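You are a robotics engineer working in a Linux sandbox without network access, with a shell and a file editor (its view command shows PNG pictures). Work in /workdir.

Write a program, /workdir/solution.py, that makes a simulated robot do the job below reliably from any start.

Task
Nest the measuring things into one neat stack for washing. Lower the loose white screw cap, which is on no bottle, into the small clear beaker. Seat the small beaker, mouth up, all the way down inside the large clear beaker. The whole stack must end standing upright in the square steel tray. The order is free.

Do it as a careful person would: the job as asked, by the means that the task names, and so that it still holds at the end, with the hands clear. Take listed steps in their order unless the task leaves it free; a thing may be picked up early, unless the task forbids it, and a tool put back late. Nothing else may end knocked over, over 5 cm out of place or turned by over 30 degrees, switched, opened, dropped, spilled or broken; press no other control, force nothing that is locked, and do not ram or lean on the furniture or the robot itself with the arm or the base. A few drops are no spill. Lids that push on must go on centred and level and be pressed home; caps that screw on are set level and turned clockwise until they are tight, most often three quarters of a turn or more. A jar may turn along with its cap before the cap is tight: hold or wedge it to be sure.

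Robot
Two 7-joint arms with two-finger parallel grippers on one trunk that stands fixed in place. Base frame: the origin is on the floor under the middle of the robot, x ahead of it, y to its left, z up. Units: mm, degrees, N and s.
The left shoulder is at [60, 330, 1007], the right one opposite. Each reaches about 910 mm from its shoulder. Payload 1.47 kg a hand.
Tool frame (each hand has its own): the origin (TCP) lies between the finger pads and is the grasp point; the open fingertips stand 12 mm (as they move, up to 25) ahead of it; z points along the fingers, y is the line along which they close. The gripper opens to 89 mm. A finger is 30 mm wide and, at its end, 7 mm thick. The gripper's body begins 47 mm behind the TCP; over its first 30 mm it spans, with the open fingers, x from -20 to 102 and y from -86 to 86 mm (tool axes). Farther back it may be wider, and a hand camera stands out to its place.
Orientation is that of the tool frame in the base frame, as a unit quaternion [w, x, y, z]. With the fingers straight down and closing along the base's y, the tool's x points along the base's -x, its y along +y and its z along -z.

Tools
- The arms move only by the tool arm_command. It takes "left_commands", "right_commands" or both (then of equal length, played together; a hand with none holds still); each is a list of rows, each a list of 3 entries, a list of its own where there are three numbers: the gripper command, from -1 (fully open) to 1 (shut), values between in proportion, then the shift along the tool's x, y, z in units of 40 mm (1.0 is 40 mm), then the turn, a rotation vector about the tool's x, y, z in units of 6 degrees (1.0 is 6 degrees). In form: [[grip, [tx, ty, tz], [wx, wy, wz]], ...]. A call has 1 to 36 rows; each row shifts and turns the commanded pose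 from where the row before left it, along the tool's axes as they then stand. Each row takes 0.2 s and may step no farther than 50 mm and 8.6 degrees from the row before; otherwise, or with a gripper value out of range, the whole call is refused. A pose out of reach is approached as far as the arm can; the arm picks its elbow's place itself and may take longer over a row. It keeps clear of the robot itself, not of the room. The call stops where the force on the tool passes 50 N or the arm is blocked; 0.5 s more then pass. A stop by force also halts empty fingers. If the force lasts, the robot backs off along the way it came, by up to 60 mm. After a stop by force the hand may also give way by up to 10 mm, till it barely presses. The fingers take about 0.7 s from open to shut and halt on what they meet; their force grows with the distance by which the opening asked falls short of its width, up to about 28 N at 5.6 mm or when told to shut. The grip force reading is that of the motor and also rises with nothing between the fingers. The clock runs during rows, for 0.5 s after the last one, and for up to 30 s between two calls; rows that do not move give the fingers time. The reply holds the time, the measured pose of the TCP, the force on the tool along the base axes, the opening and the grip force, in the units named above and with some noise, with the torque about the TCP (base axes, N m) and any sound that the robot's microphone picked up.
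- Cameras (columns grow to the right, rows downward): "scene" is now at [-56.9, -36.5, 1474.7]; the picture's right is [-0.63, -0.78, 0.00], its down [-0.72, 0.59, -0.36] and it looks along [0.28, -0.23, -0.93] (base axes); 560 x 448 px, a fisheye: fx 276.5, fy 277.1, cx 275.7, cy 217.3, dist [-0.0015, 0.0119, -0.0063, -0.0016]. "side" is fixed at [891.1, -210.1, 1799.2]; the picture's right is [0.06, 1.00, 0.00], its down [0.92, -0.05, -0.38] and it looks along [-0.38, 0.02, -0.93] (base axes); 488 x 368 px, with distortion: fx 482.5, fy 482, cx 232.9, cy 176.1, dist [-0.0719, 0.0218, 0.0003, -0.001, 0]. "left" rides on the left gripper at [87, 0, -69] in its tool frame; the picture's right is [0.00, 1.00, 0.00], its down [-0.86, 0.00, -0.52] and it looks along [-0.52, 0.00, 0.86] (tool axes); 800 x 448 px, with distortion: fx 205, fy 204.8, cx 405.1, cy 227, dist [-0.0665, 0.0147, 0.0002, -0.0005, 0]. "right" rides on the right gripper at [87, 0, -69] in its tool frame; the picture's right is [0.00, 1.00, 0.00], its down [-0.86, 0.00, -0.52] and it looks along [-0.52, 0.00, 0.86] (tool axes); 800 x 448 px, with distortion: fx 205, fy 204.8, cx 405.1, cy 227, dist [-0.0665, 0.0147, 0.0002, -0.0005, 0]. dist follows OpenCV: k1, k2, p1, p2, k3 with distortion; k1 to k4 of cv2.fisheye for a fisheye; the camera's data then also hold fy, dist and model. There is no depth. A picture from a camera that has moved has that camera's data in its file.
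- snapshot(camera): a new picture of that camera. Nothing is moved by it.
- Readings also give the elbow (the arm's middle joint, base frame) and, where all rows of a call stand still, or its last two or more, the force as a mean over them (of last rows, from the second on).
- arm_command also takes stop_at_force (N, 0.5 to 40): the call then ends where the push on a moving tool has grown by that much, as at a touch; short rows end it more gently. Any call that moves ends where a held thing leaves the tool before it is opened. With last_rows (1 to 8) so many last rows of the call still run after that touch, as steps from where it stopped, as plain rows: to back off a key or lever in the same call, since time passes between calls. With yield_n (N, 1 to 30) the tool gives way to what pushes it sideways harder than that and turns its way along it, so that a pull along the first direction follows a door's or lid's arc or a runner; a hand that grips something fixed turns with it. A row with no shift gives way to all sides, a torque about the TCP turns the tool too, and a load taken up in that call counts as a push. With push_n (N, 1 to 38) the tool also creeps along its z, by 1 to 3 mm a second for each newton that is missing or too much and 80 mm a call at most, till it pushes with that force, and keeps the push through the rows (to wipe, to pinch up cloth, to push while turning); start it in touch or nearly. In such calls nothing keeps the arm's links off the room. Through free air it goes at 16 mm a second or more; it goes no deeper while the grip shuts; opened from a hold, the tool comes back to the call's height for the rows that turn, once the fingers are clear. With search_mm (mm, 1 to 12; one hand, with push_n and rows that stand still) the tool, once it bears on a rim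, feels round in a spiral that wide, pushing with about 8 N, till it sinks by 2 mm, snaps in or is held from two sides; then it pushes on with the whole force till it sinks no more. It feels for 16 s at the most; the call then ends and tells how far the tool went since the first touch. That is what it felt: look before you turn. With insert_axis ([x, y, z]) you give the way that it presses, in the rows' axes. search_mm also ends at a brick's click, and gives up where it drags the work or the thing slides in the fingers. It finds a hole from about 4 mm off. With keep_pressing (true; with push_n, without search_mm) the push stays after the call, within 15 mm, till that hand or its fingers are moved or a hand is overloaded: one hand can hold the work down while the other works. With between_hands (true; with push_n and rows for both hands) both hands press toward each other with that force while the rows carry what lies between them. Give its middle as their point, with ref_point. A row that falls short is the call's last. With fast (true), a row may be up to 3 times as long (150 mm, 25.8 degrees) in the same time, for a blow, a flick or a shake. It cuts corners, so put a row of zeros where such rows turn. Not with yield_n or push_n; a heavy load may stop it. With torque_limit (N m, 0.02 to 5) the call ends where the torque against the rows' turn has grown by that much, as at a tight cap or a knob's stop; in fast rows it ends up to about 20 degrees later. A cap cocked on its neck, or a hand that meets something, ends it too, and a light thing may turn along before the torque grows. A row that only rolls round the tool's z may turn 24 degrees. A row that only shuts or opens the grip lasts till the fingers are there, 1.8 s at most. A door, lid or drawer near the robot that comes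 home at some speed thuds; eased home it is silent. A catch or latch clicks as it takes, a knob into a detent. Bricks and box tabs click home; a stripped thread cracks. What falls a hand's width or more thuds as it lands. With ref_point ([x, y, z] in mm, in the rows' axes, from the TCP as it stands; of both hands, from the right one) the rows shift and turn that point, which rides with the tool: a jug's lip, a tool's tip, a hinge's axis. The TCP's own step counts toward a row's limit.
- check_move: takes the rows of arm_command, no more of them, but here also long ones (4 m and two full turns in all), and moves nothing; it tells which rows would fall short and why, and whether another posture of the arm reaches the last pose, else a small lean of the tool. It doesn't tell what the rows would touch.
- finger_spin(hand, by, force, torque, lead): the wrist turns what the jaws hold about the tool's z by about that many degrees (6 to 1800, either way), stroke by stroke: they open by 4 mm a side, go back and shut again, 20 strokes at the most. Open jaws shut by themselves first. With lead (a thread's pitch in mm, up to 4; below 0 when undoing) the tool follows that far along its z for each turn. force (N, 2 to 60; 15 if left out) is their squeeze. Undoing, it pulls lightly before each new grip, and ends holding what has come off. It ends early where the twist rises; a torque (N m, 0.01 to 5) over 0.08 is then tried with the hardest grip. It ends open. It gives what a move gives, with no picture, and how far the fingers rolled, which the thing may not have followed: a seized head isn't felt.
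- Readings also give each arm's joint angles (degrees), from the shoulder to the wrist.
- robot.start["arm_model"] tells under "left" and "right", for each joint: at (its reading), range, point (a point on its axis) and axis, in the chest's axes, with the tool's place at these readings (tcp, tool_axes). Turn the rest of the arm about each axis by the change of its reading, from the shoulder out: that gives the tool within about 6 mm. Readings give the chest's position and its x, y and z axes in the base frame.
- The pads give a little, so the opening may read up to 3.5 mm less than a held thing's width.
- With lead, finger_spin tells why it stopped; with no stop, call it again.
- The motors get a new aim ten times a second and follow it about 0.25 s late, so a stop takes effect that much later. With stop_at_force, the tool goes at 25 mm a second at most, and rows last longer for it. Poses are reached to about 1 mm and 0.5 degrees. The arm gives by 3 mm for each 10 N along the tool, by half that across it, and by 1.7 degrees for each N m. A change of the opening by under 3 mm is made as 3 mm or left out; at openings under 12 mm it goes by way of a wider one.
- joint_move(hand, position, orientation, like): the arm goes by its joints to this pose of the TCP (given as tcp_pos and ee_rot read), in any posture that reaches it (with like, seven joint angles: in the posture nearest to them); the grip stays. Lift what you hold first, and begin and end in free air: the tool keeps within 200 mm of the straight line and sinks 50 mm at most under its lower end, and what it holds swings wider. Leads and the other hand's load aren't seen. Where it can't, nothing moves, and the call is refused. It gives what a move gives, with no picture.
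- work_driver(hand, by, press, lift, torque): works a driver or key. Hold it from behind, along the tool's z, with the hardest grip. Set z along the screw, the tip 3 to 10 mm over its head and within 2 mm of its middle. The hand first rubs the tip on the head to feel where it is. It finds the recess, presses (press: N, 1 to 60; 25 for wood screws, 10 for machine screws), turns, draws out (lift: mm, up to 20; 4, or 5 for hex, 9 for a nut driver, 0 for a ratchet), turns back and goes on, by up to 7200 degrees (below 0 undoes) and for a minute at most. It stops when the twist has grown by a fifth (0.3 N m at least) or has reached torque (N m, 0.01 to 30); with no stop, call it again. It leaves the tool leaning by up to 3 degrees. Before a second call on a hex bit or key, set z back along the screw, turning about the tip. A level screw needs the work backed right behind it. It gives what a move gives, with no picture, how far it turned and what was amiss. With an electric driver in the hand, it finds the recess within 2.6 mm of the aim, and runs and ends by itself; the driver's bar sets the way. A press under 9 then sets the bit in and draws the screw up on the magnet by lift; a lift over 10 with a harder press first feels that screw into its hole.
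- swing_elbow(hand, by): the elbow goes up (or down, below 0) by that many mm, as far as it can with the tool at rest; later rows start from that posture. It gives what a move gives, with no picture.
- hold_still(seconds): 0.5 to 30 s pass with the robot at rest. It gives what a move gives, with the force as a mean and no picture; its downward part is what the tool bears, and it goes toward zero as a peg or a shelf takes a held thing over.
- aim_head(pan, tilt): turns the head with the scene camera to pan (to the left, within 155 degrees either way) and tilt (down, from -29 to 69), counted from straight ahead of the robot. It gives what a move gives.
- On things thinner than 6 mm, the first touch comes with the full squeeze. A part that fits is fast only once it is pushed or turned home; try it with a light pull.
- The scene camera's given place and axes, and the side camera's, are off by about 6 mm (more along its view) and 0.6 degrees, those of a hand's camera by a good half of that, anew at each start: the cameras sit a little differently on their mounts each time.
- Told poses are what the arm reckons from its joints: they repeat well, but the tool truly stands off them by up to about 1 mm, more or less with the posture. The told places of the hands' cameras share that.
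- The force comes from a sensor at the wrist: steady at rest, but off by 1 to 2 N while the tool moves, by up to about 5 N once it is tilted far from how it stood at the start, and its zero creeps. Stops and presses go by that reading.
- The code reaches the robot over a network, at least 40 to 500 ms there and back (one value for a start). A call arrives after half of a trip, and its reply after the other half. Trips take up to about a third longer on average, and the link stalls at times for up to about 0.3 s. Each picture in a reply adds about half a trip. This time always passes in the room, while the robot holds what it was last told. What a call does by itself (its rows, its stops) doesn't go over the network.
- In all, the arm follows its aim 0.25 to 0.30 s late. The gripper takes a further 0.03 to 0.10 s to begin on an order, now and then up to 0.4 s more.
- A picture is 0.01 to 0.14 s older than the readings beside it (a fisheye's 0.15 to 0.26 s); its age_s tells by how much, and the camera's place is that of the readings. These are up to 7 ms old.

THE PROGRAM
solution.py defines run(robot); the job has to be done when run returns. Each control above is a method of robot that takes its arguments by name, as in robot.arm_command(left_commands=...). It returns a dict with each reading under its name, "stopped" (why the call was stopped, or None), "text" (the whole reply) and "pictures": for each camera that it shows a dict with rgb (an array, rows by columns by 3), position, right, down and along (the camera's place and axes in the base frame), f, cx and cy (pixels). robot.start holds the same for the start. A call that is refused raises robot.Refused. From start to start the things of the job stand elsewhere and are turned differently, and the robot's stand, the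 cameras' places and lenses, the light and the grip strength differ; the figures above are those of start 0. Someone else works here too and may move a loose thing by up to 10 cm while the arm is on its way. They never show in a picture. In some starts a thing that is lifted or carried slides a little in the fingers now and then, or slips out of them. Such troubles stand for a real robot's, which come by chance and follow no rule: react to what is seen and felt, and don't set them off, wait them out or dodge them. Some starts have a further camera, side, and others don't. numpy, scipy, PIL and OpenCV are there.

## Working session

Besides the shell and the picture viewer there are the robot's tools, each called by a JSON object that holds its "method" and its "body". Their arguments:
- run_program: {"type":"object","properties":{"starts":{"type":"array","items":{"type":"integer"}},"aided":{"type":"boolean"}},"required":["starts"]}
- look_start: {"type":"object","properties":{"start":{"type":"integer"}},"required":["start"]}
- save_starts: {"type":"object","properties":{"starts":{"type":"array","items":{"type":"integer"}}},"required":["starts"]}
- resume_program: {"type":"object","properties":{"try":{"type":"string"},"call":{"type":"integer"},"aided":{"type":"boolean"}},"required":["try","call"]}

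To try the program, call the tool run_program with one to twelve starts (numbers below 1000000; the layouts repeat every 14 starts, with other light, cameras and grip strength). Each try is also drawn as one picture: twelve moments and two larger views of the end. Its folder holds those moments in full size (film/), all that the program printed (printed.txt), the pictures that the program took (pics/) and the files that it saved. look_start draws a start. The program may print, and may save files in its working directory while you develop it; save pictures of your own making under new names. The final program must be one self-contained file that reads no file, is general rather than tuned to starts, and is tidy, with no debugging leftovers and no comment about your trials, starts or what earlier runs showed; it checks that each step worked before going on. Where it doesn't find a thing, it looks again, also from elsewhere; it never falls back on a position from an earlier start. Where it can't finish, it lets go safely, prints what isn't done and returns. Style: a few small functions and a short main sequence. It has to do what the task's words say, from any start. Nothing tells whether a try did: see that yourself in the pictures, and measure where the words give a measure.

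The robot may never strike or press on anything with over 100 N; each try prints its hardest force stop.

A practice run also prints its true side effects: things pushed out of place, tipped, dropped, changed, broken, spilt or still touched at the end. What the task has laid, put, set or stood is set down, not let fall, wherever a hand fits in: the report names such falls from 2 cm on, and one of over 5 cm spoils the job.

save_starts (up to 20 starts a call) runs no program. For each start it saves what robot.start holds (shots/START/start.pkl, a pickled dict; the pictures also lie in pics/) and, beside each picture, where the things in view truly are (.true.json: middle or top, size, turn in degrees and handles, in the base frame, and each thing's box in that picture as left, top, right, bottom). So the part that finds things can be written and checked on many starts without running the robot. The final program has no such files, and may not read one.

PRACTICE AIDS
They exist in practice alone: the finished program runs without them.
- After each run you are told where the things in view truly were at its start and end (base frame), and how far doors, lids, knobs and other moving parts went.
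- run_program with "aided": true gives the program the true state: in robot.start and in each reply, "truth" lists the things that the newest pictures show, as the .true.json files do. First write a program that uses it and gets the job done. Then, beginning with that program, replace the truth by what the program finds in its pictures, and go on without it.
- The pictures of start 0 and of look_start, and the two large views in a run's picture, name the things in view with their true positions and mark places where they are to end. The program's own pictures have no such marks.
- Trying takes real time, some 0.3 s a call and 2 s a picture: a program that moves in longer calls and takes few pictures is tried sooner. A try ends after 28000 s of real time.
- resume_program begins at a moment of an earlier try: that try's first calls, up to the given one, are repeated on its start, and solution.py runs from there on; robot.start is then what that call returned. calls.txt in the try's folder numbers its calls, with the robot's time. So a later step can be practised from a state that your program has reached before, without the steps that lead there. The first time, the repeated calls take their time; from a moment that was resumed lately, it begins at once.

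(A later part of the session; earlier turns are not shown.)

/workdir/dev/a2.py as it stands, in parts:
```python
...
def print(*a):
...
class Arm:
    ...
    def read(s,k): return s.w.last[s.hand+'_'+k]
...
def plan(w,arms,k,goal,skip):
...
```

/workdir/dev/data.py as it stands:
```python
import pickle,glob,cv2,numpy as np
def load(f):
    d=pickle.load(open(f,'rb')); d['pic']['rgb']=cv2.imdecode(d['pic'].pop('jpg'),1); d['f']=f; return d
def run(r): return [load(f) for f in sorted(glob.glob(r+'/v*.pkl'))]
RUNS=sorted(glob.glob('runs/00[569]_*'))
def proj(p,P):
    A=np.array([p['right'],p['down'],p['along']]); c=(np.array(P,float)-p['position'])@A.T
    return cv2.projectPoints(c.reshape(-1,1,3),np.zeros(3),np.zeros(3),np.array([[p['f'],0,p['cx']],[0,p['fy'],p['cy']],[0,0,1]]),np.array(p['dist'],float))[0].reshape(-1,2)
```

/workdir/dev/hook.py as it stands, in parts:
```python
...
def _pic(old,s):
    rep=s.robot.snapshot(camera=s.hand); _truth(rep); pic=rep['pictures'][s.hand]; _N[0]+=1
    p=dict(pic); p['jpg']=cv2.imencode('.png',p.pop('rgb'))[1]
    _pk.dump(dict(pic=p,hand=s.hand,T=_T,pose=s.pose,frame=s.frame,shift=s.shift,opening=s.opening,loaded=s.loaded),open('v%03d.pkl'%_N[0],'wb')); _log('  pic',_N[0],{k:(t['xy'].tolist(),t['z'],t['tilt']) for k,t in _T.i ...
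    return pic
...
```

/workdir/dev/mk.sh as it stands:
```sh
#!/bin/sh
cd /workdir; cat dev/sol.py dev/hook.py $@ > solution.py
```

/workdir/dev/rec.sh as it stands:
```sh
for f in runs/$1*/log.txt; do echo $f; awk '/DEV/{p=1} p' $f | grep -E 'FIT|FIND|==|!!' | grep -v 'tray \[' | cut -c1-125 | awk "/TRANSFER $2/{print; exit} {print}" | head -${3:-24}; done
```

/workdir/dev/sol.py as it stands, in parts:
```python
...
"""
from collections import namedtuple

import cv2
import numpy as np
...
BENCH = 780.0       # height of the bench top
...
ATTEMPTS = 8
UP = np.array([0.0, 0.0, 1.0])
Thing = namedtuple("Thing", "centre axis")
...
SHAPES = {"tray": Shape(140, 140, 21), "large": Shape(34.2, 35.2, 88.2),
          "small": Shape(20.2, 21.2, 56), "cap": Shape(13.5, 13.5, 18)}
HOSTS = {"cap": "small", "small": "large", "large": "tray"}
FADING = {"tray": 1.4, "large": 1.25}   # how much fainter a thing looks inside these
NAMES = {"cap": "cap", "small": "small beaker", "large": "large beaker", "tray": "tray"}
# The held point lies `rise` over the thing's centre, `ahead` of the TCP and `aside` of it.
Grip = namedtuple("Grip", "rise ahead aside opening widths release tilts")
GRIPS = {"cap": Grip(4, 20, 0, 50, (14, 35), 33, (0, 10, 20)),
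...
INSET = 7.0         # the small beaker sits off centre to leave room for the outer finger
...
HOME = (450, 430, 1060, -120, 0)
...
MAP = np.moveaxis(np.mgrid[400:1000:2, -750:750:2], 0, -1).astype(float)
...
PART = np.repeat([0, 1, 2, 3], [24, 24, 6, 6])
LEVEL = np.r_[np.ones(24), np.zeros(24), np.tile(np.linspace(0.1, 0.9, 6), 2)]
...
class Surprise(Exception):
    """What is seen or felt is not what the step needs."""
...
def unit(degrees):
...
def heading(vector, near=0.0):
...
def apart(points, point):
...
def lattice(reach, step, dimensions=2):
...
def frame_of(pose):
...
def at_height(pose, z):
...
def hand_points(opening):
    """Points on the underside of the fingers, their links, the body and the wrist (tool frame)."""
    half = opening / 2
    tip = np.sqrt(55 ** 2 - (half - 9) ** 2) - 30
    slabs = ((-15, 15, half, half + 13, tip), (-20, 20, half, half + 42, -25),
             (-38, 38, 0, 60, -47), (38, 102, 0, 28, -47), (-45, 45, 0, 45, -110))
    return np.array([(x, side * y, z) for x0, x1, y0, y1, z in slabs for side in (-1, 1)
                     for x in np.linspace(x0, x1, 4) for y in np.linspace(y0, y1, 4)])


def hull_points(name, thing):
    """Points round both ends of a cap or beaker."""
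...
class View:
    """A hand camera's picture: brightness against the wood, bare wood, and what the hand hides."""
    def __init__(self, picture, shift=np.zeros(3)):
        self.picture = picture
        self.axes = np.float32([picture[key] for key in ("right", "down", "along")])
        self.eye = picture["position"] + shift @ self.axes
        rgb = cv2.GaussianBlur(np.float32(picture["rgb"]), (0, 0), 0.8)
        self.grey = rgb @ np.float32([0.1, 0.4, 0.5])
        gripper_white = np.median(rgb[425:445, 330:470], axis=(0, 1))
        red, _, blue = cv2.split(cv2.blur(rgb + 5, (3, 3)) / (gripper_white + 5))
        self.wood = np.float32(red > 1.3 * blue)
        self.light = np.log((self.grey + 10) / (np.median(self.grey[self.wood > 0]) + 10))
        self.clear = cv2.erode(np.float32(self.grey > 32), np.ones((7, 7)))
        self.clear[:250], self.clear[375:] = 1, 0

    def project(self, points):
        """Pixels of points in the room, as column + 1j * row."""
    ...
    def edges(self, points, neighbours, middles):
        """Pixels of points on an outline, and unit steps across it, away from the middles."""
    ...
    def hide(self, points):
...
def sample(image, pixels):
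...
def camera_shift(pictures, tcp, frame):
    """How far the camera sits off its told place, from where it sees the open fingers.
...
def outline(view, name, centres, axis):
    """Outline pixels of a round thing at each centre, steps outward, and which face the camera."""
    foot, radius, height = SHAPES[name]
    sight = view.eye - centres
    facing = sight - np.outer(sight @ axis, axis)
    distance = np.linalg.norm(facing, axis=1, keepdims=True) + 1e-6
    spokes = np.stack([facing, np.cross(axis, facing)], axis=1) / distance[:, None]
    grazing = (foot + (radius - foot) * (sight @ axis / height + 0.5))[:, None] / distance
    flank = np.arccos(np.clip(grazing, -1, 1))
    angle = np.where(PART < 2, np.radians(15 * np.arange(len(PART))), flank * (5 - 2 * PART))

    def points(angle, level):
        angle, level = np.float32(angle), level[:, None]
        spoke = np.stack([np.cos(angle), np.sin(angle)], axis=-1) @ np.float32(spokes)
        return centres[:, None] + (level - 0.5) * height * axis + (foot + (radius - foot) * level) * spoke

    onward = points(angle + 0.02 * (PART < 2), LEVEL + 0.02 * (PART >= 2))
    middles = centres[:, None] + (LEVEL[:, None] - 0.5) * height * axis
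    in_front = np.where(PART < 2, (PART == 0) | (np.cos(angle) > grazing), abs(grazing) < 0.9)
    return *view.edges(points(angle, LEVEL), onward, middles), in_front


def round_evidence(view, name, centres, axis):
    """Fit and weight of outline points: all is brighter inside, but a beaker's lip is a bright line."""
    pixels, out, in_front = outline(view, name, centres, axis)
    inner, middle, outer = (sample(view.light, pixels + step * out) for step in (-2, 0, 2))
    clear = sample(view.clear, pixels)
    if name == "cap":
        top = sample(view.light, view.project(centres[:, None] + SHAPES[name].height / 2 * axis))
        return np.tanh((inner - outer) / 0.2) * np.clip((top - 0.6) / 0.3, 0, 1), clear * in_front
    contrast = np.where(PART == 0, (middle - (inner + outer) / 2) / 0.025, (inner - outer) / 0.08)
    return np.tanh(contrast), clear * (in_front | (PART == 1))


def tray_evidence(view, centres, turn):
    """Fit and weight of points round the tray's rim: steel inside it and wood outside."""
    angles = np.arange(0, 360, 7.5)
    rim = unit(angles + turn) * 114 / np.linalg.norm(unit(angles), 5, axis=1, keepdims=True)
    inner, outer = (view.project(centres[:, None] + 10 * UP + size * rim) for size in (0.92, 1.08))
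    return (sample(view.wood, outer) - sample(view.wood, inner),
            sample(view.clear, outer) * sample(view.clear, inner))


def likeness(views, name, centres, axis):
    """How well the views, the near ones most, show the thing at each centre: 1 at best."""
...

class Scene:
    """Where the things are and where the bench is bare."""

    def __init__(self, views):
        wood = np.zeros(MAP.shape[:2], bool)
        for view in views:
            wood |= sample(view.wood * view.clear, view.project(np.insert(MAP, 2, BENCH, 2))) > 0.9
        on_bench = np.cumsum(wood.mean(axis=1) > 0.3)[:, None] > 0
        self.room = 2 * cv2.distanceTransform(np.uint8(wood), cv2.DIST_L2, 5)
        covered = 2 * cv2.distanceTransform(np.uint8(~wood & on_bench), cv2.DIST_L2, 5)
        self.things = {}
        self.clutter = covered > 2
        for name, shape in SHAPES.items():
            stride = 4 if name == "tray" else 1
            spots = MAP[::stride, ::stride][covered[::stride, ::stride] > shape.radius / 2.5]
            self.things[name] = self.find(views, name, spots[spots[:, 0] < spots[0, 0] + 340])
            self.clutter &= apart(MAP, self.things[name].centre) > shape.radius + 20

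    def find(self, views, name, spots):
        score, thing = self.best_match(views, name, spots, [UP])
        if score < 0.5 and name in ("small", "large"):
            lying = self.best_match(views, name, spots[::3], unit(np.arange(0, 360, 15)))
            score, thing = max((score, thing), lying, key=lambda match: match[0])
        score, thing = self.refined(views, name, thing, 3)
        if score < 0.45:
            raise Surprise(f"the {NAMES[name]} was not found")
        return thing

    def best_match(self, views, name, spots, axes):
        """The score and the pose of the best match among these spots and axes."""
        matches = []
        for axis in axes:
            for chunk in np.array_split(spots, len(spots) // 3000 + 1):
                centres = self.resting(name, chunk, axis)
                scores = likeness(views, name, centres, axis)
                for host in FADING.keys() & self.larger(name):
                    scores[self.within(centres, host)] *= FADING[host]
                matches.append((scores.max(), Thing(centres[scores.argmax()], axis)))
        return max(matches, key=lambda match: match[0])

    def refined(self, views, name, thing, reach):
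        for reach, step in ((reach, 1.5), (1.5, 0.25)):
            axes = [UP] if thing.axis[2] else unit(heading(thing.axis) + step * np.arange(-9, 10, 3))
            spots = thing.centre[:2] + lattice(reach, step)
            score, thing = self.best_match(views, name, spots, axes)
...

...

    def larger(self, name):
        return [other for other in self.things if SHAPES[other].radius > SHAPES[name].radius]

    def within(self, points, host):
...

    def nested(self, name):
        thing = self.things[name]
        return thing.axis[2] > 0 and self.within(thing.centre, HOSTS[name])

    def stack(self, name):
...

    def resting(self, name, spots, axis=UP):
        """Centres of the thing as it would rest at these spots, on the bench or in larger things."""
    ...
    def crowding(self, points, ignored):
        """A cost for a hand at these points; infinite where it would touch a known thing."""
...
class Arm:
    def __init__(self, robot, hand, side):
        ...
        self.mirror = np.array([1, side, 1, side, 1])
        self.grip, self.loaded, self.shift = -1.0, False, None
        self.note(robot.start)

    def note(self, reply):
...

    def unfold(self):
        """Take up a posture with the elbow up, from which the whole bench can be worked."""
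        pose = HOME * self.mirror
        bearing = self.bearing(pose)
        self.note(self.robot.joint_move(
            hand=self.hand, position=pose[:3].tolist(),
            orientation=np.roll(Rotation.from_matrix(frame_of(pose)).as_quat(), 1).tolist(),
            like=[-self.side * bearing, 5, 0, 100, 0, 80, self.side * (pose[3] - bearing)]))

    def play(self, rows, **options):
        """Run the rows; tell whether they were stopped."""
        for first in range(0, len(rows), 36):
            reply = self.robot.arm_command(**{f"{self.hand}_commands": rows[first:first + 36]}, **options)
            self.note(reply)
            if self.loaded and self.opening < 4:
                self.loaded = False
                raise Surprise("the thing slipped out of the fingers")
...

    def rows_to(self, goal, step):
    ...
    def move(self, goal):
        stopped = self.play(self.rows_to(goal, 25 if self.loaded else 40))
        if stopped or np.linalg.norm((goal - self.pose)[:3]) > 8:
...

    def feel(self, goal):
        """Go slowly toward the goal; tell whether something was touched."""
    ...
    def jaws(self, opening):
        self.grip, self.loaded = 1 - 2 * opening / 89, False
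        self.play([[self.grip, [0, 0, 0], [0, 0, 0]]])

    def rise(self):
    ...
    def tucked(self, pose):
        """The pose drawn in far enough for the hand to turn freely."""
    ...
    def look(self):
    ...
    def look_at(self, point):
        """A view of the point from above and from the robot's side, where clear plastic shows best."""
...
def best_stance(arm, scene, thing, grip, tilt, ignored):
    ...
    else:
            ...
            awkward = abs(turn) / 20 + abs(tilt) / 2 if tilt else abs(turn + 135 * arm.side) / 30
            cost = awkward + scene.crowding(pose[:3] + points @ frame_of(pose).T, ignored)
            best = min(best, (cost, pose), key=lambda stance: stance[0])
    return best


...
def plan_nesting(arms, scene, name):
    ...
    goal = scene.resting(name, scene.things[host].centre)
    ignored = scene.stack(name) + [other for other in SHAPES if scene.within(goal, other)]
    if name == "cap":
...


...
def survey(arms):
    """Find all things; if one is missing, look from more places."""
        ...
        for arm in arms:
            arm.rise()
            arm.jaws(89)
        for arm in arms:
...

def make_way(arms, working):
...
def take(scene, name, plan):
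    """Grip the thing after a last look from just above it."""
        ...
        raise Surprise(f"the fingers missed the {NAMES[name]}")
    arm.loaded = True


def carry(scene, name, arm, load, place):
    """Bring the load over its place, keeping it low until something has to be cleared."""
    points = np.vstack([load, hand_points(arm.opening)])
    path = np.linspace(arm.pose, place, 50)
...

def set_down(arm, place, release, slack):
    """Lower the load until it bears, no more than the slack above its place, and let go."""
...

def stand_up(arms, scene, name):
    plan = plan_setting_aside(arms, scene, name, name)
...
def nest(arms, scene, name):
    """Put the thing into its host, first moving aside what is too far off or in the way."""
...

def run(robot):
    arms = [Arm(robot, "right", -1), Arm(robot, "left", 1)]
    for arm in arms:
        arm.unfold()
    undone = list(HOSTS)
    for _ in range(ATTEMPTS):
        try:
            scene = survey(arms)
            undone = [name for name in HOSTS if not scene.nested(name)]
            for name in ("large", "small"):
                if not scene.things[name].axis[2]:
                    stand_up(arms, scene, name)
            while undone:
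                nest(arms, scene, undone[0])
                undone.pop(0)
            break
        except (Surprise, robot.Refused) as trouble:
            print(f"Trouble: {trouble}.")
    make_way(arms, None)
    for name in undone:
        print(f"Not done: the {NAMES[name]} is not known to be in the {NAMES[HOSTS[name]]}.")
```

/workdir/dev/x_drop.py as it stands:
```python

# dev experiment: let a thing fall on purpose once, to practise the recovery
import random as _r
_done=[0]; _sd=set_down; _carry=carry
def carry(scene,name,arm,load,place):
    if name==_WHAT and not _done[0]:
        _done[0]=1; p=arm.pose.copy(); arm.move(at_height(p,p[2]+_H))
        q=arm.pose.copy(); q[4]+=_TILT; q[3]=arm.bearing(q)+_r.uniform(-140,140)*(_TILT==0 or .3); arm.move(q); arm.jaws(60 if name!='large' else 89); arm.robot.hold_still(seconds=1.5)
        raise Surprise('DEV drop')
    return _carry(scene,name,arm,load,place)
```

View /tmp/m.png

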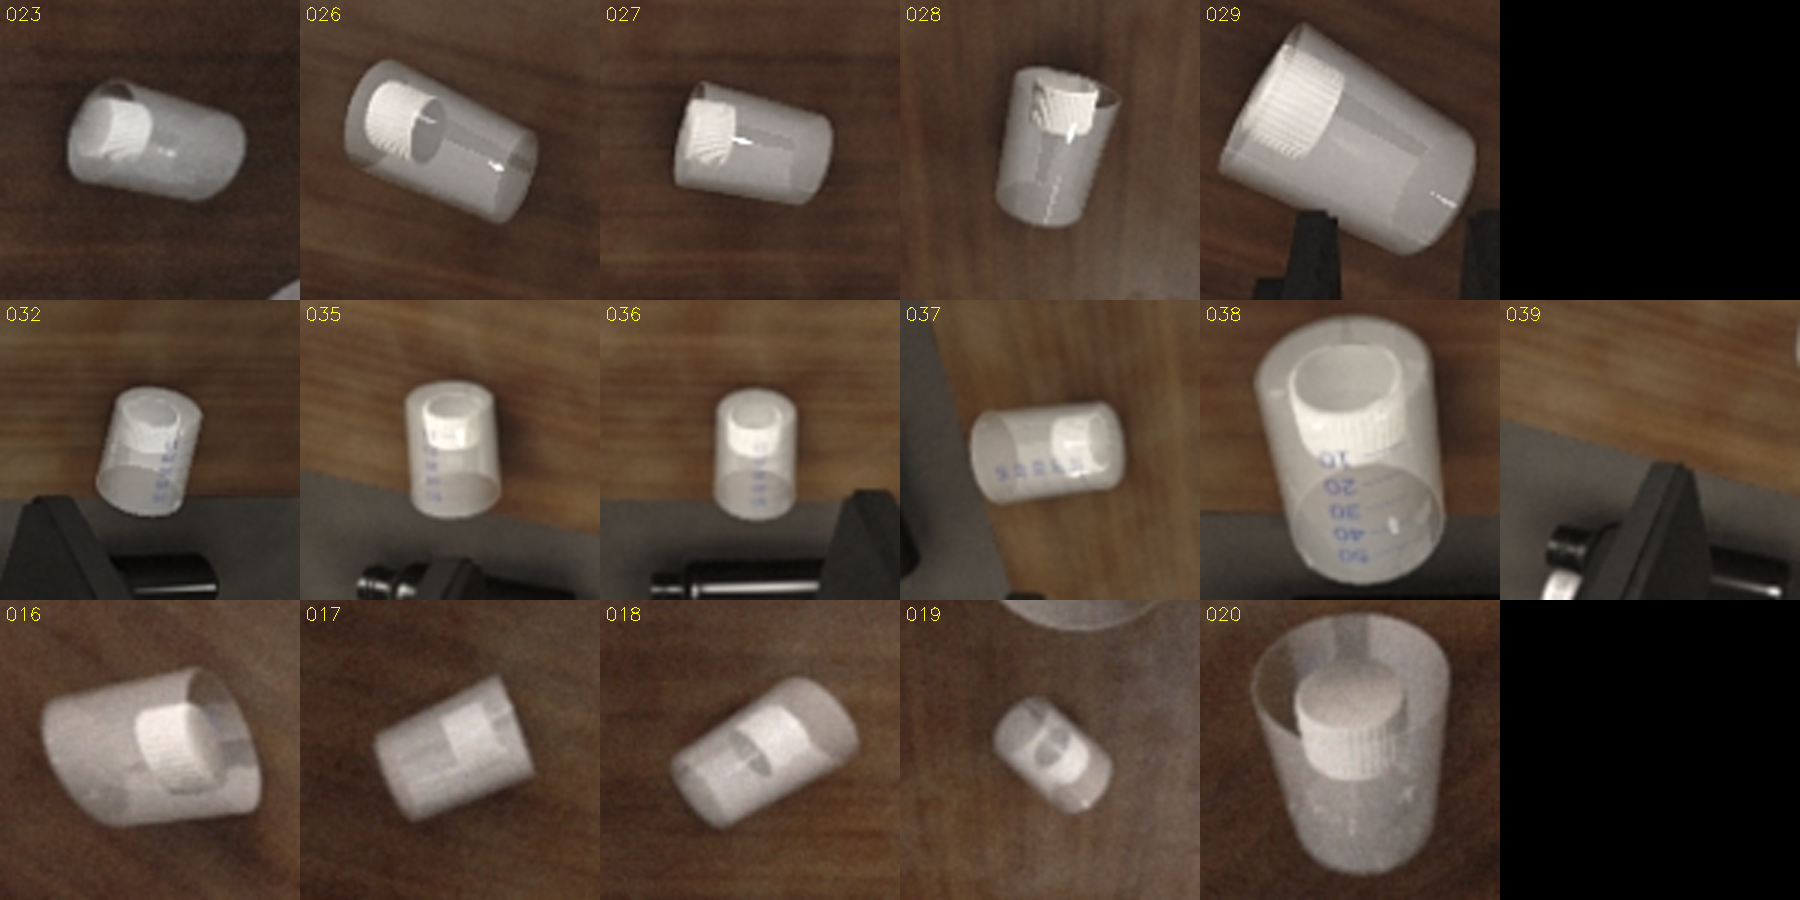

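```bash
cd /workdir
python - <<'E'
s=open('dev/sol.py').read()
def rep(a,b):
    global s
    assert s.count(a)==1,(s.count(a),a); s=s.replace(a,b)
rep('''    in_front = np.where(PART < 2, (PART == 0) | (np.cos(angle) > grazing), abs(grazing) < 0.9)
    return *view.edges(points(angle, LEVEL), onward, middles), in_front
''','''    end_in_view = (2 * LEVEL - 1) * (sight @ axis)[:, None] > height / 2
    outermost = np.where(PART < 2, (np.cos(angle) > grazing) != end_in_view, abs(grazing) < 0.9)
    return *view.edges(points(angle, LEVEL), onward, middles), outermost
''')
a=s.index('def round_evidence'); b=s.index('def tray_evidence')
s=s[:a]+'''K=[0.5,0.5,1,0]
def round_evidence(view, name, centres, axis):
    """Fit and weight of outline points. Things are brighter than what is around them; a beaker's
    lip is a bright line, and its mouth is darker than the double wall beside it."""
    pixels, out, outermost = outline(view, name, centres, axis)
    inner, middle, outer = (sample(view.light, pixels + step * out) for step in (-2, 0, 2))
    clear = sample(view.clear, pixels)
    if name == "cap":
        top = sample(view.light, view.project(centres[:, None] + SHAPES[name].height / 2 * axis))
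        return np.tanh((inner - outer) / 0.2) * np.clip((top - 0.6) / 0.3, 0, 1), clear * (outermost|(PART==0)*K[3])
    step = np.tanh((inner - outer) / 0.08)
    line = np.tanh((middle - (inner + outer) / 2) / 0.025)
    mouth = K[0]*line + K[1]*np.where(outermost, step, -step)
    return np.where(PART == 0, mouth, step), clear * (outermost + ~outermost*((PART == 0)+(PART==1)*K[2]*axis[2]))


'''+s[b:]
open('dev/sol.py','w').write(s)
E
cat > dev/t3.py <<'E'
from t1 import *
def mk(): S=Scene.__new__(Scene); S.things={}; return S
def loc(V,k,c,axes,reach=12):
    S=mk(); sc,th=S.best_match(V,k,c+lattice(reach,3),axes); return S.refined(V,k,th,3)
LY=[]
for r,ang in(('runs/013_start25',255),('runs/013_start26',0),('runs/013_start27',120)):
    D=[d for d in run_(r) if d['T'].get('small',{}).get('tilt',0)>60 and not d['loaded']][:9]; V=[View(d['pic'],d['shift']) for d in D]
    LY+=[(V[:8],D[7]['T'],ang),(V[8:],D[7]['T'],ang)]
SV=[]
for r in sorted(glob.glob('runs/01[23]_*')):
    D=run_(r)[:8]; V=[]
    for dd in(D[:4],D[4:]): sh=camera_shift([d['pic'] for d in dd],dd[-1]['pose'][:3],dd[-1]['frame']); V+=[View(d['pic'],sh) for d in dd]
    SV.append((V,D[-1]['T']))
AFT=[run_(r)[-1] for r in sorted(glob.glob('runs/01[01]_*')) if '18' not in r]; AFT=[([View(d['pic'],d['shift'])],d['T']) for d in AFT]
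def raw(V,k,c,z,reach=13):
    P=np.insert(c+lattice(reach,1.),2,z,1); s=likeness(V,k,P,UP); return s.max(),apart(P[s.argmax()],c)
for K in([1,0,1,1],[.5,.5,1,0],[.5,.5,0,1],[.3,.7,.5,1]):
    sol.K[:]=K; print(K)
    print('  lying right/reversed/upright',*['%.2f/%.2f/%.2f'%(loc(V,'small',T['small']['xy'],unit(a+np.array([-15,0,15])),6)[0],loc(V,'small',T['small']['xy'],unit(a+180+np.array([-15,0,15])),6)[0],loc(V,'small',T['small']['xy'],[UP],24)[0]) for V,T,a in LY])
    a=np.array([[raw(V,k,T[k]['xy'],T[k]['z'],6) for k in('large','small','cap')] for V,T in SV]); print('  survey min',a[...,0].min(0).round(2),'err',a[...,1].max(0).round(1),'empty large %.2f small %.2f'%(max(raw(V,'small',T['large']['xy'],812)[0] for V,T in SV),max(raw(V,'cap',T['small']['xy'],793,6)[0] for V,T in SV)))
    a=np.array([[raw(V,k,T[k]['xy'],T[k]['z']) for k in('large','small','cap')] for V,T in AFT]); print('  in tray min',a[...,0].min(0).round(2),'err',a[...,1].max(0).round(1))
E
time python dev/t3.py
```

```text
[1, 0, 1, 1]
  lying right/reversed/upright 0.72/0.62/0.54 0.81/0.62/0.57 0.76/0.63/0.43 0.92/0.65/0.64 0.79/0.66/0.41 0.87/0.59/0.59
  survey min [0.67 0.65 0.87] err [2.  2.2 4. ] empty large 0.38 small 0.23
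  in tray min [0.55 0.47 0.4 ] err [ 2.  11.7  4.2]
[0.5, 0.5, 1, 0]
  lying right/reversed/upright 0.67/0.59/0.52 0.84/0.59/0.54 0.71/0.61/0.45 0.82/0.56/0.64 0.75/0.66/0.40 0.74/0.56/0.52
  survey min [0.65 0.65 0.87] err [2.  1.4 3.2] empty large 0.34 small 0.24
  in tray min [0.5  0.46 0.36] err [ 4.5 12.5 12.6]
[0.5, 0.5, 0, 1]
  lying right/reversed/upright 0.67/0.59/0.49 0.84/0.59/0.50 0.71/0.61/0.41 0.82/0.56/0.70 0.75/0.66/0.37 0.74/0.56/0.51
  survey min [0.77 0.71 0.87] err [2.  2.2 4. ] empty large 0.39 small 0.23
  in tray min [0.5  0.41 0.4 ] err [ 1.4 12.5  4.2]
[0.3, 0.7, 0.5, 1]
  lying right/reversed/upright 0.66/0.60/0.50 0.86/0.58/0.51 0.69/0.61/0.43 0.79/0.53/0.66 0.74/0.68/0.38 0.72/0.58/0.45
  survey min [0.69 0.68 0.87] err [2.  1.4 4. ] empty large 0.34 small 0.23
  in tray min [0.47 0.41 0.4 ] err [ 4.5 13.2  4.2]
real	0m20.385s
user	0m19.458s
sys	0m0.909s
```

```bash
cd /workdir && python - <<'E'
s=open('dev/sol.py').read()
def rep(a,b):
    global s
    assert s.count(a)==1,(s.count(a),a); s=s.replace(a,b)
def between(a,b,new):
    global s
    i=s.index(a); j=s.index(b,i) if b else len(s); s=s[:i]+new+s[j:]
between('K=[0.5','def tray_evidence','''def round_evidence(view, name, centres, axis):
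    """Fit and weight of outline points: all is brighter inside, but a beaker's lip is a bright line."""
    pixels, out, outermost = outline(view, name, centres, axis)
    inner, middle, outer = (sample(view.light, pixels + step * out) for step in (-2, 0, 2))
    floor_shows = name != "cap" and axis[2] > 0
    weight = sample(view.clear, pixels) * (outermost | (PART == 0) | (PART == 1) & floor_shows)
    if name == "cap":
        top = sample(view.light, view.project(centres[:, None] + SHAPES[name].height / 2 * axis))
        return np.tanh((inner - outer) / 0.2) * np.clip((top - 0.6) / 0.3, 0, 1), weight
    line, step = middle - (inner + outer) / 2, inner - outer
    return np.tanh(np.where(PART == 0, line / 0.025, step / 0.08)), weight


''')
rep('steps outward, and which face the camera','steps outward, and which are outermost')
rep("        self.light = np.log((self.grey + 10) / (np.median(self.grey[self.wood > 0]) + 10))\n",
    "        self.light = np.log(self.grey + 10)\n        self.light -= np.average(self.light, weights=self.wood + 1e-6)\n")
rep("(38, 102, 0, 28, -47), (-45, 45, 0, 45, -110))","(38, 102, 0, 28, -47),\n             *((-45, 45, 0, 45, z) for z in (-110, -170, -230)))")
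between('class Scene:','    def larger','''class Scene:
    """Where the things are and where the bench is bare.

    The search ends at a beaker that has fallen over, since the smaller things may be lying in it.
    """

    def __init__(self, views):
        wood = np.zeros(MAP.shape[:2], bool)
        for view in views:
            wood |= sample(view.wood * view.clear, view.project(np.insert(MAP, 2, BENCH, 2))) > 0.9
        depth = MAP[..., 0] - MAP[np.argmax(wood.mean(axis=1) > 0.3), 0, 0]
        self.room = 2 * cv2.distanceTransform(np.uint8(wood), cv2.DIST_L2, 5)
        covered = 2 * cv2.distanceTransform(np.uint8(~wood & (depth > 0)), cv2.DIST_L2, 5)
        searched = (depth < 340) & (abs(MAP[..., 1]) < 640) & (MAP.sum(axis=2) % 4 == 0)
        self.things, self.fallen, self.clutter = {}, None, covered > 2
        for name, shape in SHAPES.items():
            thing = self.find(views, name, MAP[searched & (covered > shape.radius / 2.5)])
            self.things[name] = thing
            self.clutter &= apart(MAP, thing.centre) > shape.radius + 20
            if not thing.axis[2]:
                self.fallen = name
                break

    def find(self, views, name, spots):
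        def search(spots, axes):
            return self.refined(views, name, self.best_match(views, name, spots, axes)[1], 6)

        score, thing = search(spots[::5] if name == "tray" else spots, [UP]) if len(spots) else (0, None)
        if 0 < score < 0.62 and name in ("small", "large"):
            lying_score, lying = search(spots[::3], unit(np.arange(0, 360, 15)))
            if lying_score > max(score, 0.56):
                return lying
        if score < 0.45:
            raise Surprise(f"the {NAMES[name]} was not found")
        return thing

    def best_match(self, views, name, spots, axes):
        """The score and the pose of the best match among these spots and axes."""
        matches = []
        for axis in axes:
            for chunk in np.array_split(spots, len(spots) // 1000 + 1):
                centres = self.resting(name, chunk, axis)
                scores = likeness(views, name, centres, axis)
                for host in FADING.keys() & self.larger(name):
                    scores[self.within(centres, host)] *= FADING[host]
                matches.append((scores.max(), Thing(centres[scores.argmax()], axis)))
        return max(matches, key=lambda match: match[0])

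    def refined(self, views, name, thing, reach):
        for reach, turn in ((reach, 5), (reach / 8, 1)):
            axes = [UP] if thing.axis[2] else unit(heading(thing.axis) + turn * np.arange(-3, 4))
            spots = thing.centre[:2] + lattice(reach, reach / 10)
            score, thing = self.best_match(views, name, spots, axes)
        return score, thing

    def confirm(self, view, name):
        """Check that the thing is about where it is thought to be, and measure its place anew."""
        reach, needed = (100, 0.25) if name == "tray" else (15, 0.4)
        score, thing = self.refined([view], name, self.things[name], reach)
        if score < needed:
            raise Surprise(f"the {NAMES[name]} is not where it should be")
        self.things[name] = thing

''')
rep('''        thing = self.things[name]
        return thing.axis[2] > 0 and self.within(thing.centre, HOSTS[name])
''','''        thing = self.things.get(name)
        return thing is not None and thing.axis[2] > 0 and self.within(thing.centre, HOSTS[name])
''')
rep("        self.grip, self.loaded, self.shift = -1.0, False, None\n","""        self.grip = -1.0
        self.shift = None   # of the camera from its told place
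        self.load = None    # points of the held thing in the tool frame
        self.failed = []    # poses in which something went wrong
""")
between('    def unfold','    def play','''    def unfold(self):
        """Go home with the elbow up, a posture from which the whole bench can be worked."""
        pose = HOME * self.mirror
        if self.pose[2] < pose[2] - 20:
            self.rise()
            self.play(self.rows_to(self.tucked(self.pose), 40))
            self.play(self.rows_to(pose, 40))
        bearing = self.bearing(pose)
        self.note(self.robot.joint_move(
            hand=self.hand, position=pose[:3].tolist(),
            orientation=np.roll(Rotation.from_matrix(frame_of(pose)).as_quat(), 1).tolist(),
            like=[-self.side * bearing, 5, 0, 100, 0, 80, self.side * (pose[3] - bearing)]))

''')
rep("""            if self.loaded and self.opening < 4:
                self.loaded = False""","""            if self.load is not None and self.opening < 4:
                self.load = None""")
rep("25 if self.loaded else 40","40 if self.load is None else 25")
rep("self.grip, self.loaded = 1 - 2 * opening / 89, False","self.grip, self.load = 1 - 2 * opening / 89, None")
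rep("""            cost = awkward + scene.crowding(pose[:3] + points @ frame_of(pose).T, ignored)
""","""            repeats = sum(np.linalg.norm(pose - failed) < 25 for failed in arm.failed)
            cost = awkward + 6 * repeats + scene.crowding(pose[:3] + points @ frame_of(pose).T, ignored)
""")
rep("""            arm.rise()
            arm.jaws(89)""","""            arm.unfold()
            arm.jaws(89)""")
rep("    arm.loaded = True\n","    arm.load = (hull_points(name, thing) - arm.pose[:3]) @ arm.frame\n")
rep("def carry(scene, name, arm, load, place):","def carry(scene, name, arm, place):")
rep("np.vstack([load, hand_points","np.vstack([arm.load, hand_points")
between('def set_down','def stand_up','''def deliver(scene, name, plan, host):
    """Take the load to its place, lower it till it bears and let go; return where it is."""
    arm, place = plan.arm, plan.place.copy()
    carry(scene, name, arm, place)
    if host:
        view, expected = arm.look(), scene.things[host].centre
        view.hide(arm.pose[:3] + arm.load @ arm.frame.T)
        scene.confirm(view, host)
        place[:2] += (scene.things[host].centre - expected)[:2]
        arm.move(at_height(place, arm.pose[2]))
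    if plan.grip is WALL_GRIP:
        place[:3] -= INSET * arm.frame[:, 1]
    touched = arm.feel(at_height(place, place[2] - 8))
    if not touched or arm.pose[2] > place[2] + plan.grip.slack:
        raise Surprise(f"the {NAMES[name]} did not come to rest where it should")
    spot = arm.pose[:3] + arm.frame @ arm.load.mean(axis=0)
    arm.jaws(plan.grip.release)
    return spot


def put_back(scene, name, plan):
    arm = plan.arm
    with suppress(Surprise):
        carry(scene, name, arm, plan.pick)
    if arm.load is not None:
        arm.feel(at_height(arm.pose, plan.pick[2] - 8))
        arm.jaws(plan.grip.opening)


def check_placed(scene, name, view, spot, host):
    """See that the thing stands at the spot, in its host if any, with all that it had in it."""
    stack = scene.stack(name)
    if host:
        scene.confirm(view, host)
    for inner in stack:
        scene.things[inner] = Thing(scene.resting(inner, spot), UP)
        scene.confirm(view, inner)
        spot = scene.things[inner].centre
    if scene.stack(name) != stack or host and not scene.nested(name):
        raise Surprise(f"the {NAMES[name]} did not end up as it should")


def transfer(arms, scene, name, plan, host=None):
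    """Carry the plan out and check the result; a thing that cannot be placed goes back."""
    arm = plan.arm
    make_way(arms, arm)
    try:
        take(scene, name, plan)
        spot = deliver(scene, name, plan, host)
    except Surprise:
        arm.failed += [plan.pick, plan.place]
        if arm.load is not None:
            put_back(scene, name, plan)
        raise
    check_placed(scene, name, arm.look_at(spot), spot, host)


''')
rep("from collections import namedtuple\n","from collections import namedtuple\nfrom contextlib import suppress\n")
between('Grip = namedtuple','INSET','''# It should bear no higher than `slack` over its place, which allows for sliding in the fingers.
Grip = namedtuple("Grip", "rise ahead aside opening widths release slack tilts")
GRIPS = {"cap": Grip(4, 20, 0, 50, (14, 35), 33, 6, (0, 10, 20)),
         "small": Grip(12, 11, 0, 70, (37, 46), 70, 22, (0, 10, 20, 30)),
         "large": Grip(32, 0, 0, 89, (64, 75), 89, 28, (0, 10, 20, 30))}
WALL_GRIP = Grip(9, 25, 15.6, 24, (7, 15), 22, 22, (0,))
''')
between('def run(robot)',None,'''def run(robot):
    arms = [Arm(robot, "right", -1), Arm(robot, "left", 1)]
    undone = list(HOSTS)
    for _ in range(ATTEMPTS):
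        try:
            scene = survey(arms)
            undone = [name for name in HOSTS if not scene.nested(name)]
            if scene.fallen:
                stand_up(arms, scene, scene.fallen)
                continue
            while undone:
                nest(arms, scene, undone[0])
                undone.pop(0)
            break
        except (Surprise, robot.Refused) as trouble:
            print(f"Trouble: {trouble}.")
    for arm in arms:
        with suppress(robot.Refused):
            arm.unfold()
    for name in undone:
        print(f"Not done: the {NAMES[name]} is not known to be in the {NAMES[HOSTS[name]]}.")
''')
rep("if scene.within(goal, other)]","if scene.within(goal, other)]")
open('dev/sol.py','w').write(s)
h=open('dev/hook.py').read().replace("loaded=s.loaded","loaded=s.load is not None"); open('dev/hook.py','w').write(h)
h=open('dev/x_drop.py').read().replace("_sd=set_down; ","").replace("arm,load,place","arm,place"); open('dev/x_drop.py','w').write(h)
E
cat > dev/t4.py <<'E'
from t1 import *
import sys
old=Scene.refined
def ref(s,V,k,th,r):
    sc,t=old(s,V,k,th,r); print(' %s%s %.2f e%.0f'%(k,'' if t.axis[2] else '@%.0f'%heading(t.axis),sc,apart(t.centre,T[k]['xy'])),end=''); return sc,t
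Scene.refined=ref
for r,a in [('runs/013_start25',21),('runs/013_start26',29),('runs/013_start27',11),('runs/011_start18',14)]:
    D=run_(r)[a:a+(8 if '013' in r else 12)]; T=D[-1]['T']; t=time.time()
    try: Scene([View(d['pic'],d['shift']) for d in D])
    except Surprise as e: print(e,end='')
    print(' time %.0f'%(time.time()-t),[d['hand'][0] for d in D])
E
python dev/t4.py
```

```text
 tray 0.71 e5 large 0.69 e2 small 0.51 e10 small@-103 0.74 e1 time 13 ['r', 'r', 'r', 'l', 'l', 'l', 'l', 'l']
 tray 0.78 e6 large 0.70 e2 small 0.46 e182 small@6 0.76 e4 time 13 ['r', 'r', 'r', 'r', 'l', 'l', 'l', 'l']
 tray 0.73 e3 large 0.75 e1 small 0.42 e4 small@129 0.80 e1 time 13 ['r', 'r', 'r', 'r', 'l', 'l', 'l', 'l']
 tray 0.66 e5 large 0.62 e1 large@145 0.35 e377 small 0.69 e1 cap 0.85 e2 time 18 ['r', 'r', 'r', 'l', 'l', 'l', 'r', 'r', 'r', 'l', 'l', 'l']
```

```bash
cd /workdir
echo "_WHAT='small'" > /tmp/p.py; dev/mk.sh dev/x_tip.py /tmp/p.py
```

```text
(no output)
```

{"method": "run_program", "body": {"starts": [28,29,31], "aided": true}}

```text
start 28: the program ran to its end; ended at 457 s after 215 calls; force stops 0; side effects: beaker small tipped; picture: runs/014_start28/film.png
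truly, at the start (base frame, mm): spare screw cap middle [658.0, -67.0, 789.0], turned -155.0 degrees; beaker small top [622.0, 25.0, 784.0], turned 69.0 degrees; small beaker middle [622.0, 25.0, 808.0], turned 69.0 degrees; beaker top [739.0, 0.0, 784.0], turned -53.0 degrees; large beaker middle [739.0, 0.0, 824.0], turned -53.0 degrees; drip tray top [673.0, -447.0, 784.0], turned -98.0 degrees
truly, at the end (base frame, mm): spare screw cap middle [659.0, 83.0, 796.0], turned 150.0 degrees; beaker small top [637.0, 48.0, 800.0], turned 140.0 degrees; small beaker middle [649.0, 69.0, 801.0], turned 140.0 degrees; beaker top [739.0, 0.0, 784.0], turned -53.0 degrees; large beaker middle [739.0, 0.0, 824.0], turned -53.0 degrees; drip tray top [673.0, -447.0, 784.0], turned -98.0 degrees; drip tray middle [673.0, -447.0, 791.0], turned -98.0 degrees; clear square bottle pump head middle [853.0, 435.0, 916.0], slid to -0.0 (shut 0.0, open 5.0); short treatment pump middle [853.0, 435.0, 848.0], turned -78.0 degrees
truly, parts that move: clear square bottle pump head slides from 0 (shut) to 5 (open) mm: -0 at the start, -0 to -0 on the way, -0 at the end; clear lotion sample bottle pump head slides from 0 (shut) to 5 (open) mm: -0 at the start, -0 to -0 on the way, -0 at the end; clear round bottle pump head slides from 0 (shut) to 5 (open) mm: -0 at the start, -0 to -0 on the way, -0 at the end; brown slim bottle pump head slides from 0 (shut) to 5 (open) mm: -0 at the start, -0 to -0 on the way, -0 at the end; first spare pump head slides from 0 (shut) to 5 (open) mm: -0 at the start, -0 to -0 on the way, -0 at the end
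Trouble: DEV tip.
Trouble: the small beaker lies where it cannot be stood up.
Trouble: the small beaker lies where it cannot be stood up.
Trouble: the small beaker lies where it cannot be stood up.
Trouble: the small beaker lies where it cannot be stood up.
Trouble: the small beaker lies where it cannot be stood up.
Trouble: the small beaker lies where it cannot be stood up.
Trouble: the small beaker lies where it cannot be stood up.
Not done: the cap is not known to be in the small beaker.
Not done: the small beaker is not known to be in the large beaker.
Not done: the large beaker is not known to be in the tray.

start 29: the program ran to its end; ended at 785 s after 408 calls; force stops 0; side effects: none; picture: runs/014_start29/film.png
truly, at the start (base frame, mm): spare screw cap middle [743.0, 274.0, 789.0], turned -37.0 degrees; beaker small top [547.0, 150.0, 784.0], turned -121.0 degrees; small beaker middle [547.0, 150.0, 808.0], turned -121.0 degrees; beaker top [662.0, 19.0, 784.0], turned 74.0 degrees; large beaker middle [662.0, 19.0, 824.0], turned 74.0 degrees; drip tray top [653.0, -241.0, 784.0], turned -155.0 degrees
truly, at the end (base frame, mm): spare screw cap middle [577.0, 257.0, 789.0], turned 73.0 degrees; beaker small top [542.0, -50.0, 784.0], turned 129.0 degrees; small beaker middle [542.0, -50.0, 808.0], turned 129.0 degrees; beaker top [560.0, 90.0, 784.0], turned 70.0 degrees; large beaker middle [560.0, 90.0, 824.0], turned 70.0 degrees; drip tray top [653.0, -241.0, 784.0], turned -155.0 degrees; drip tray middle [653.0, -241.0, 791.0], turned -155.0 degrees; clear square bottle pump head middle [803.0, 535.0, 916.0], slid to -0.0 (shut 0.0, open 5.0); short treatment pump middle [803.0, 535.0, 848.0], turned -78.0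 degrees; stirring paddle middle [745.0, -560.0, 784.0], turned -87.0 degrees; square bottle middle [803.0, 535.0, 838.0], turned -78.0 degrees; treatment pump middle [700.0, -750.0, 853.0], turned -90.0 degrees
truly, parts that move: clear lotion sample bottle pump head slides from 0 (shut) to 5 (open) mm: -0 at the start, -0 to -0 on the way, -0 at the end; clear square bottle pump head slides from 0 (shut) to 5 (open) mm: -0 at the start, -0 to -0 on the way, -0 at the end; clear round bottle pump head slides from 0 (shut) to 5 (open) mm: -0 at the start, -0 to -0 on the way, -0 at the end; brown slim bottle pump head slides from 0 (shut) to 5 (open) mm: -0 at the start, -0 to -0 on the way, -0 at the end
Trouble: DEV tip.
Trouble: the large beaker is not where it should be.
Trouble: no hand can bring the cap to the small beaker.
Trouble: no hand can bring the cap to the small beaker.
Trouble: no hand can bring the cap to the small beaker.
Trouble: no hand can bring the cap to the small beaker.
Trouble: no hand can bring the cap to the small beaker.
Not done: the cap is not known to be in the small beaker.
Not done: the small beaker is not known to be in the large beaker.
Not done: the large beaker is not known to be in the tray.

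start 31: the program ran to its end; ended at 238 s after 128 calls; force stops 0; side effects: none; picture: runs/014_start31/film.png
truly, at the start (base frame, mm): spare screw cap middle [585.0, 205.0, 789.0], turned -24.0 degrees; beaker small top [714.0, 177.0, 784.0], turned 136.0 degrees; small beaker middle [714.0, 177.0, 808.0], turned 136.0 degrees; beaker top [622.0, -73.0, 784.0], turned 107.0 degrees; large beaker middle [622.0, -73.0, 824.0], turned 107.0 degrees; drip tray top [750.0, -398.0, 784.0], turned -96.0 degrees
truly, at the end (base frame, mm): spare screw cap middle [751.0, -411.0, 801.0], turned -100.0 degrees; beaker small top [749.0, -410.0, 792.0], turned 61.0 degrees; small beaker middle [749.0, -410.0, 816.0], turned 61.0 degrees; beaker top [753.0, -401.0, 788.0], turned 75.0 degrees; large beaker middle [753.0, -401.0, 828.0], turned 75.0 degrees; drip tray top [750.0, -398.0, 784.0], turned -96.0 degrees; drip tray middle [750.0, -398.0, 791.0], turned -96.0 degrees; overcap middle [853.0, 435.0, 914.0], turned -78.0 degrees; clear square bottle pump head middle [853.0, 435.0, 916.0], slid to -0.0 (shut 0.0, open 5.0); short treatment pump middle [853.0, 435.0, 848.0], turned -78.0 degrees
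truly, parts that move: clear square bottle pump head slides from 0 (shut) to 5 (open) mm: -0 at the start, -0 to -0 on the way, -0 at the end; clear lotion sample bottle pump head slides from 0 (shut) to 5 (open) mm: -0 at the start, -0 to -0 on the way, -0 at the end; clear round bottle pump head slides from 0 (shut) to 5 (open) mm: -0 at the start, -0 to -0 on the way, -0 at the end; first spare pump head slides from 0 (shut) to 5 (open) mm: -0 at the start, -0 to -0 on the way, -0 at the end; scale tare key slides from 0 (shut) to 2 (open) mm: -0 at the start, -0 to -0 on the way, -0 at the end
Trouble: DEV tip.
```

```bash
cd /workdir && sh dev/rec.sh 014 'small large' 16
```

```text
runs/014_start28/log.txt
!! DEV push 60
!! SURPRISE DEV tip
  FIND 0.70 large [738.4  -1.2 824.1] ax up err [-0.5 -1.2] dz 0 tilt 0
  FIND 0.50 small [644.4  60.2 808. ] ax up err [-4.5 -8.8] dz 7 tilt 88
  FIND 0.79 small [650.1  66.9 801.2] ax [0.52 0.86 0.  ] err [ 1.1 -2.1] dz 0 tilt 88
!! SURPRISE the small beaker lies where it cannot be stood up
  FIND 0.69 large [738.7  -1.  824.1] ax up err [-0.3 -1. ] dz 0 tilt 0
  FIND 0.50 small [645.   60.6 808. ] ax up err [-4.  -8.4] dz 7 tilt 88
  FIND 0.79 small [650.2  67.  801.2] ax [0.52 0.86 0.  ] err [ 1.2 -2. ] dz 0 tilt 88
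!! SURPRISE the small beaker lies where it cannot be stood up
  FIND 0.71 large [738.8  -1.  824.1] ax up err [-0.2 -1. ] dz 0 tilt 0
  FIND 0.49 small [644.9  61.  808. ] ax up err [-4.1 -8. ] dz 7 tilt 88
  FIND 0.69 small [652.8  69.6 801.2] ax [-0.48 -0.87 -0.  ] err [3.8 0.6] dz 0 tilt 88
!! SURPRISE the small beaker lies where it cannot be stood up
  FIND 0.72 large [738.6  -0.9 824.1] ax up err [-0.4 -0.9] dz 0 tilt 0
  FIND 0.49 small [644.4  61.7 808. ] ax up err [-4.5 -7.3] dz 7 tilt 88
runs/014_start29/log.txt
!! DEV push 75
!! SURPRISE DEV tip
  FIND 0.68 large [661.6  20.6 824.1] ax up err [-0.4  1.6] dz 0 tilt 0
  FIND 0.45 small [562.8 190.2 808. ] ax up err [-0.2 -6.8] dz 7 tilt 88
  FIND 0.74 small [563.9 197.6 801.2] ax [0.29 0.96 0.  ] err [0.9 0.6] dz 0 tilt 88
== TRANSFER small None left cost 50.9 [568.0, 212.0, 812.0, 73.0, -15.0] [630.0, 173.0, 823.0, -15.0, 75.0]
  FIT 0.78 small [562.4 194.4 801.2] ax [0.28 0.96 0.  ] err [-0.6 -2.6] dz 0 tilt 88
  FIT 0.73 small [641.6 171.9 808. ] ax up err [1.6 1.9] dz 0 tilt 0
  FIND 0.67 large [661.8  20.7 824.1] ax up err [-0.1  1.7] dz 0 tilt 0
  FIND 0.69 small [640.8 173.  808. ] ax up err [0.8 3. ] dz 0 tilt 0
  FIND 0.46 cap [ 778.4 -281.3  789. ] ax up err [ 201.4 -538.3] dz 0 tilt 180
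== TRANSFER small None left cost 0.0 [641.0, 173.0, 831.0, -150.0, 0.0] [540.0, 50.0, 831.0, -165.0, 0.0]
  FIT 0.81 small [641.2 171.5 808. ] ax up err [1.2 1.5] dz 0 tilt 0
  FIT 0.74 small [541.6  49.1 808. ] ax up err [2.6 1.1] dz 0 tilt 0
== TRANSFER large None right cost 10.0 [662.0, 21.0, 856.0, 30.0, 10.0] [580.0, -450.0, 856.0, -13.0, 10.0]
  FIT 0.17 large [646.8   8.7 824.1] ax up err [ -8.1 -99.3] dz 0 tilt 0
runs/014_start31/log.txt
!! DEV push 30
!! SURPRISE DEV tip
  FIND 0.75 large [620.4 -73.  824.1] ax up err [-1.6 -0. ] dz 0 tilt 0
  FIND 0.70 small [749.3 194.4 808. ] ax up err [-2.7 -1.6] dz 0 tilt 0
  FIND 0.74 cap [749.9 194.1 793. ] ax up err [-5.1 -2.9] dz 0 tilt 0
== TRANSFER small None left cost 12.5 [747.0, 195.0, 831.0, -11.0, 10.0] [599.0, 31.0, 831.0, -44.0, 10.0]
  FIT 0.92 small [752.9 196.4 808. ] ax up err [0.9 0.4] dz 0 tilt 0
  FIT 0.85 small [597.1  30.6 808. ] ax up err [-1.9 -0.4] dz 0 tilt 0
  FIT 0.77 cap [599.2  29.8 793. ] ax up err [-2.8 -1.2] dz 0 tilt 0
== TRANSFER small large left cost 0.0 [593.0, 46.0, 842.0, -164.0, 0.0] [618.0, -58.0, 846.0, -171.0, 0.0]
```

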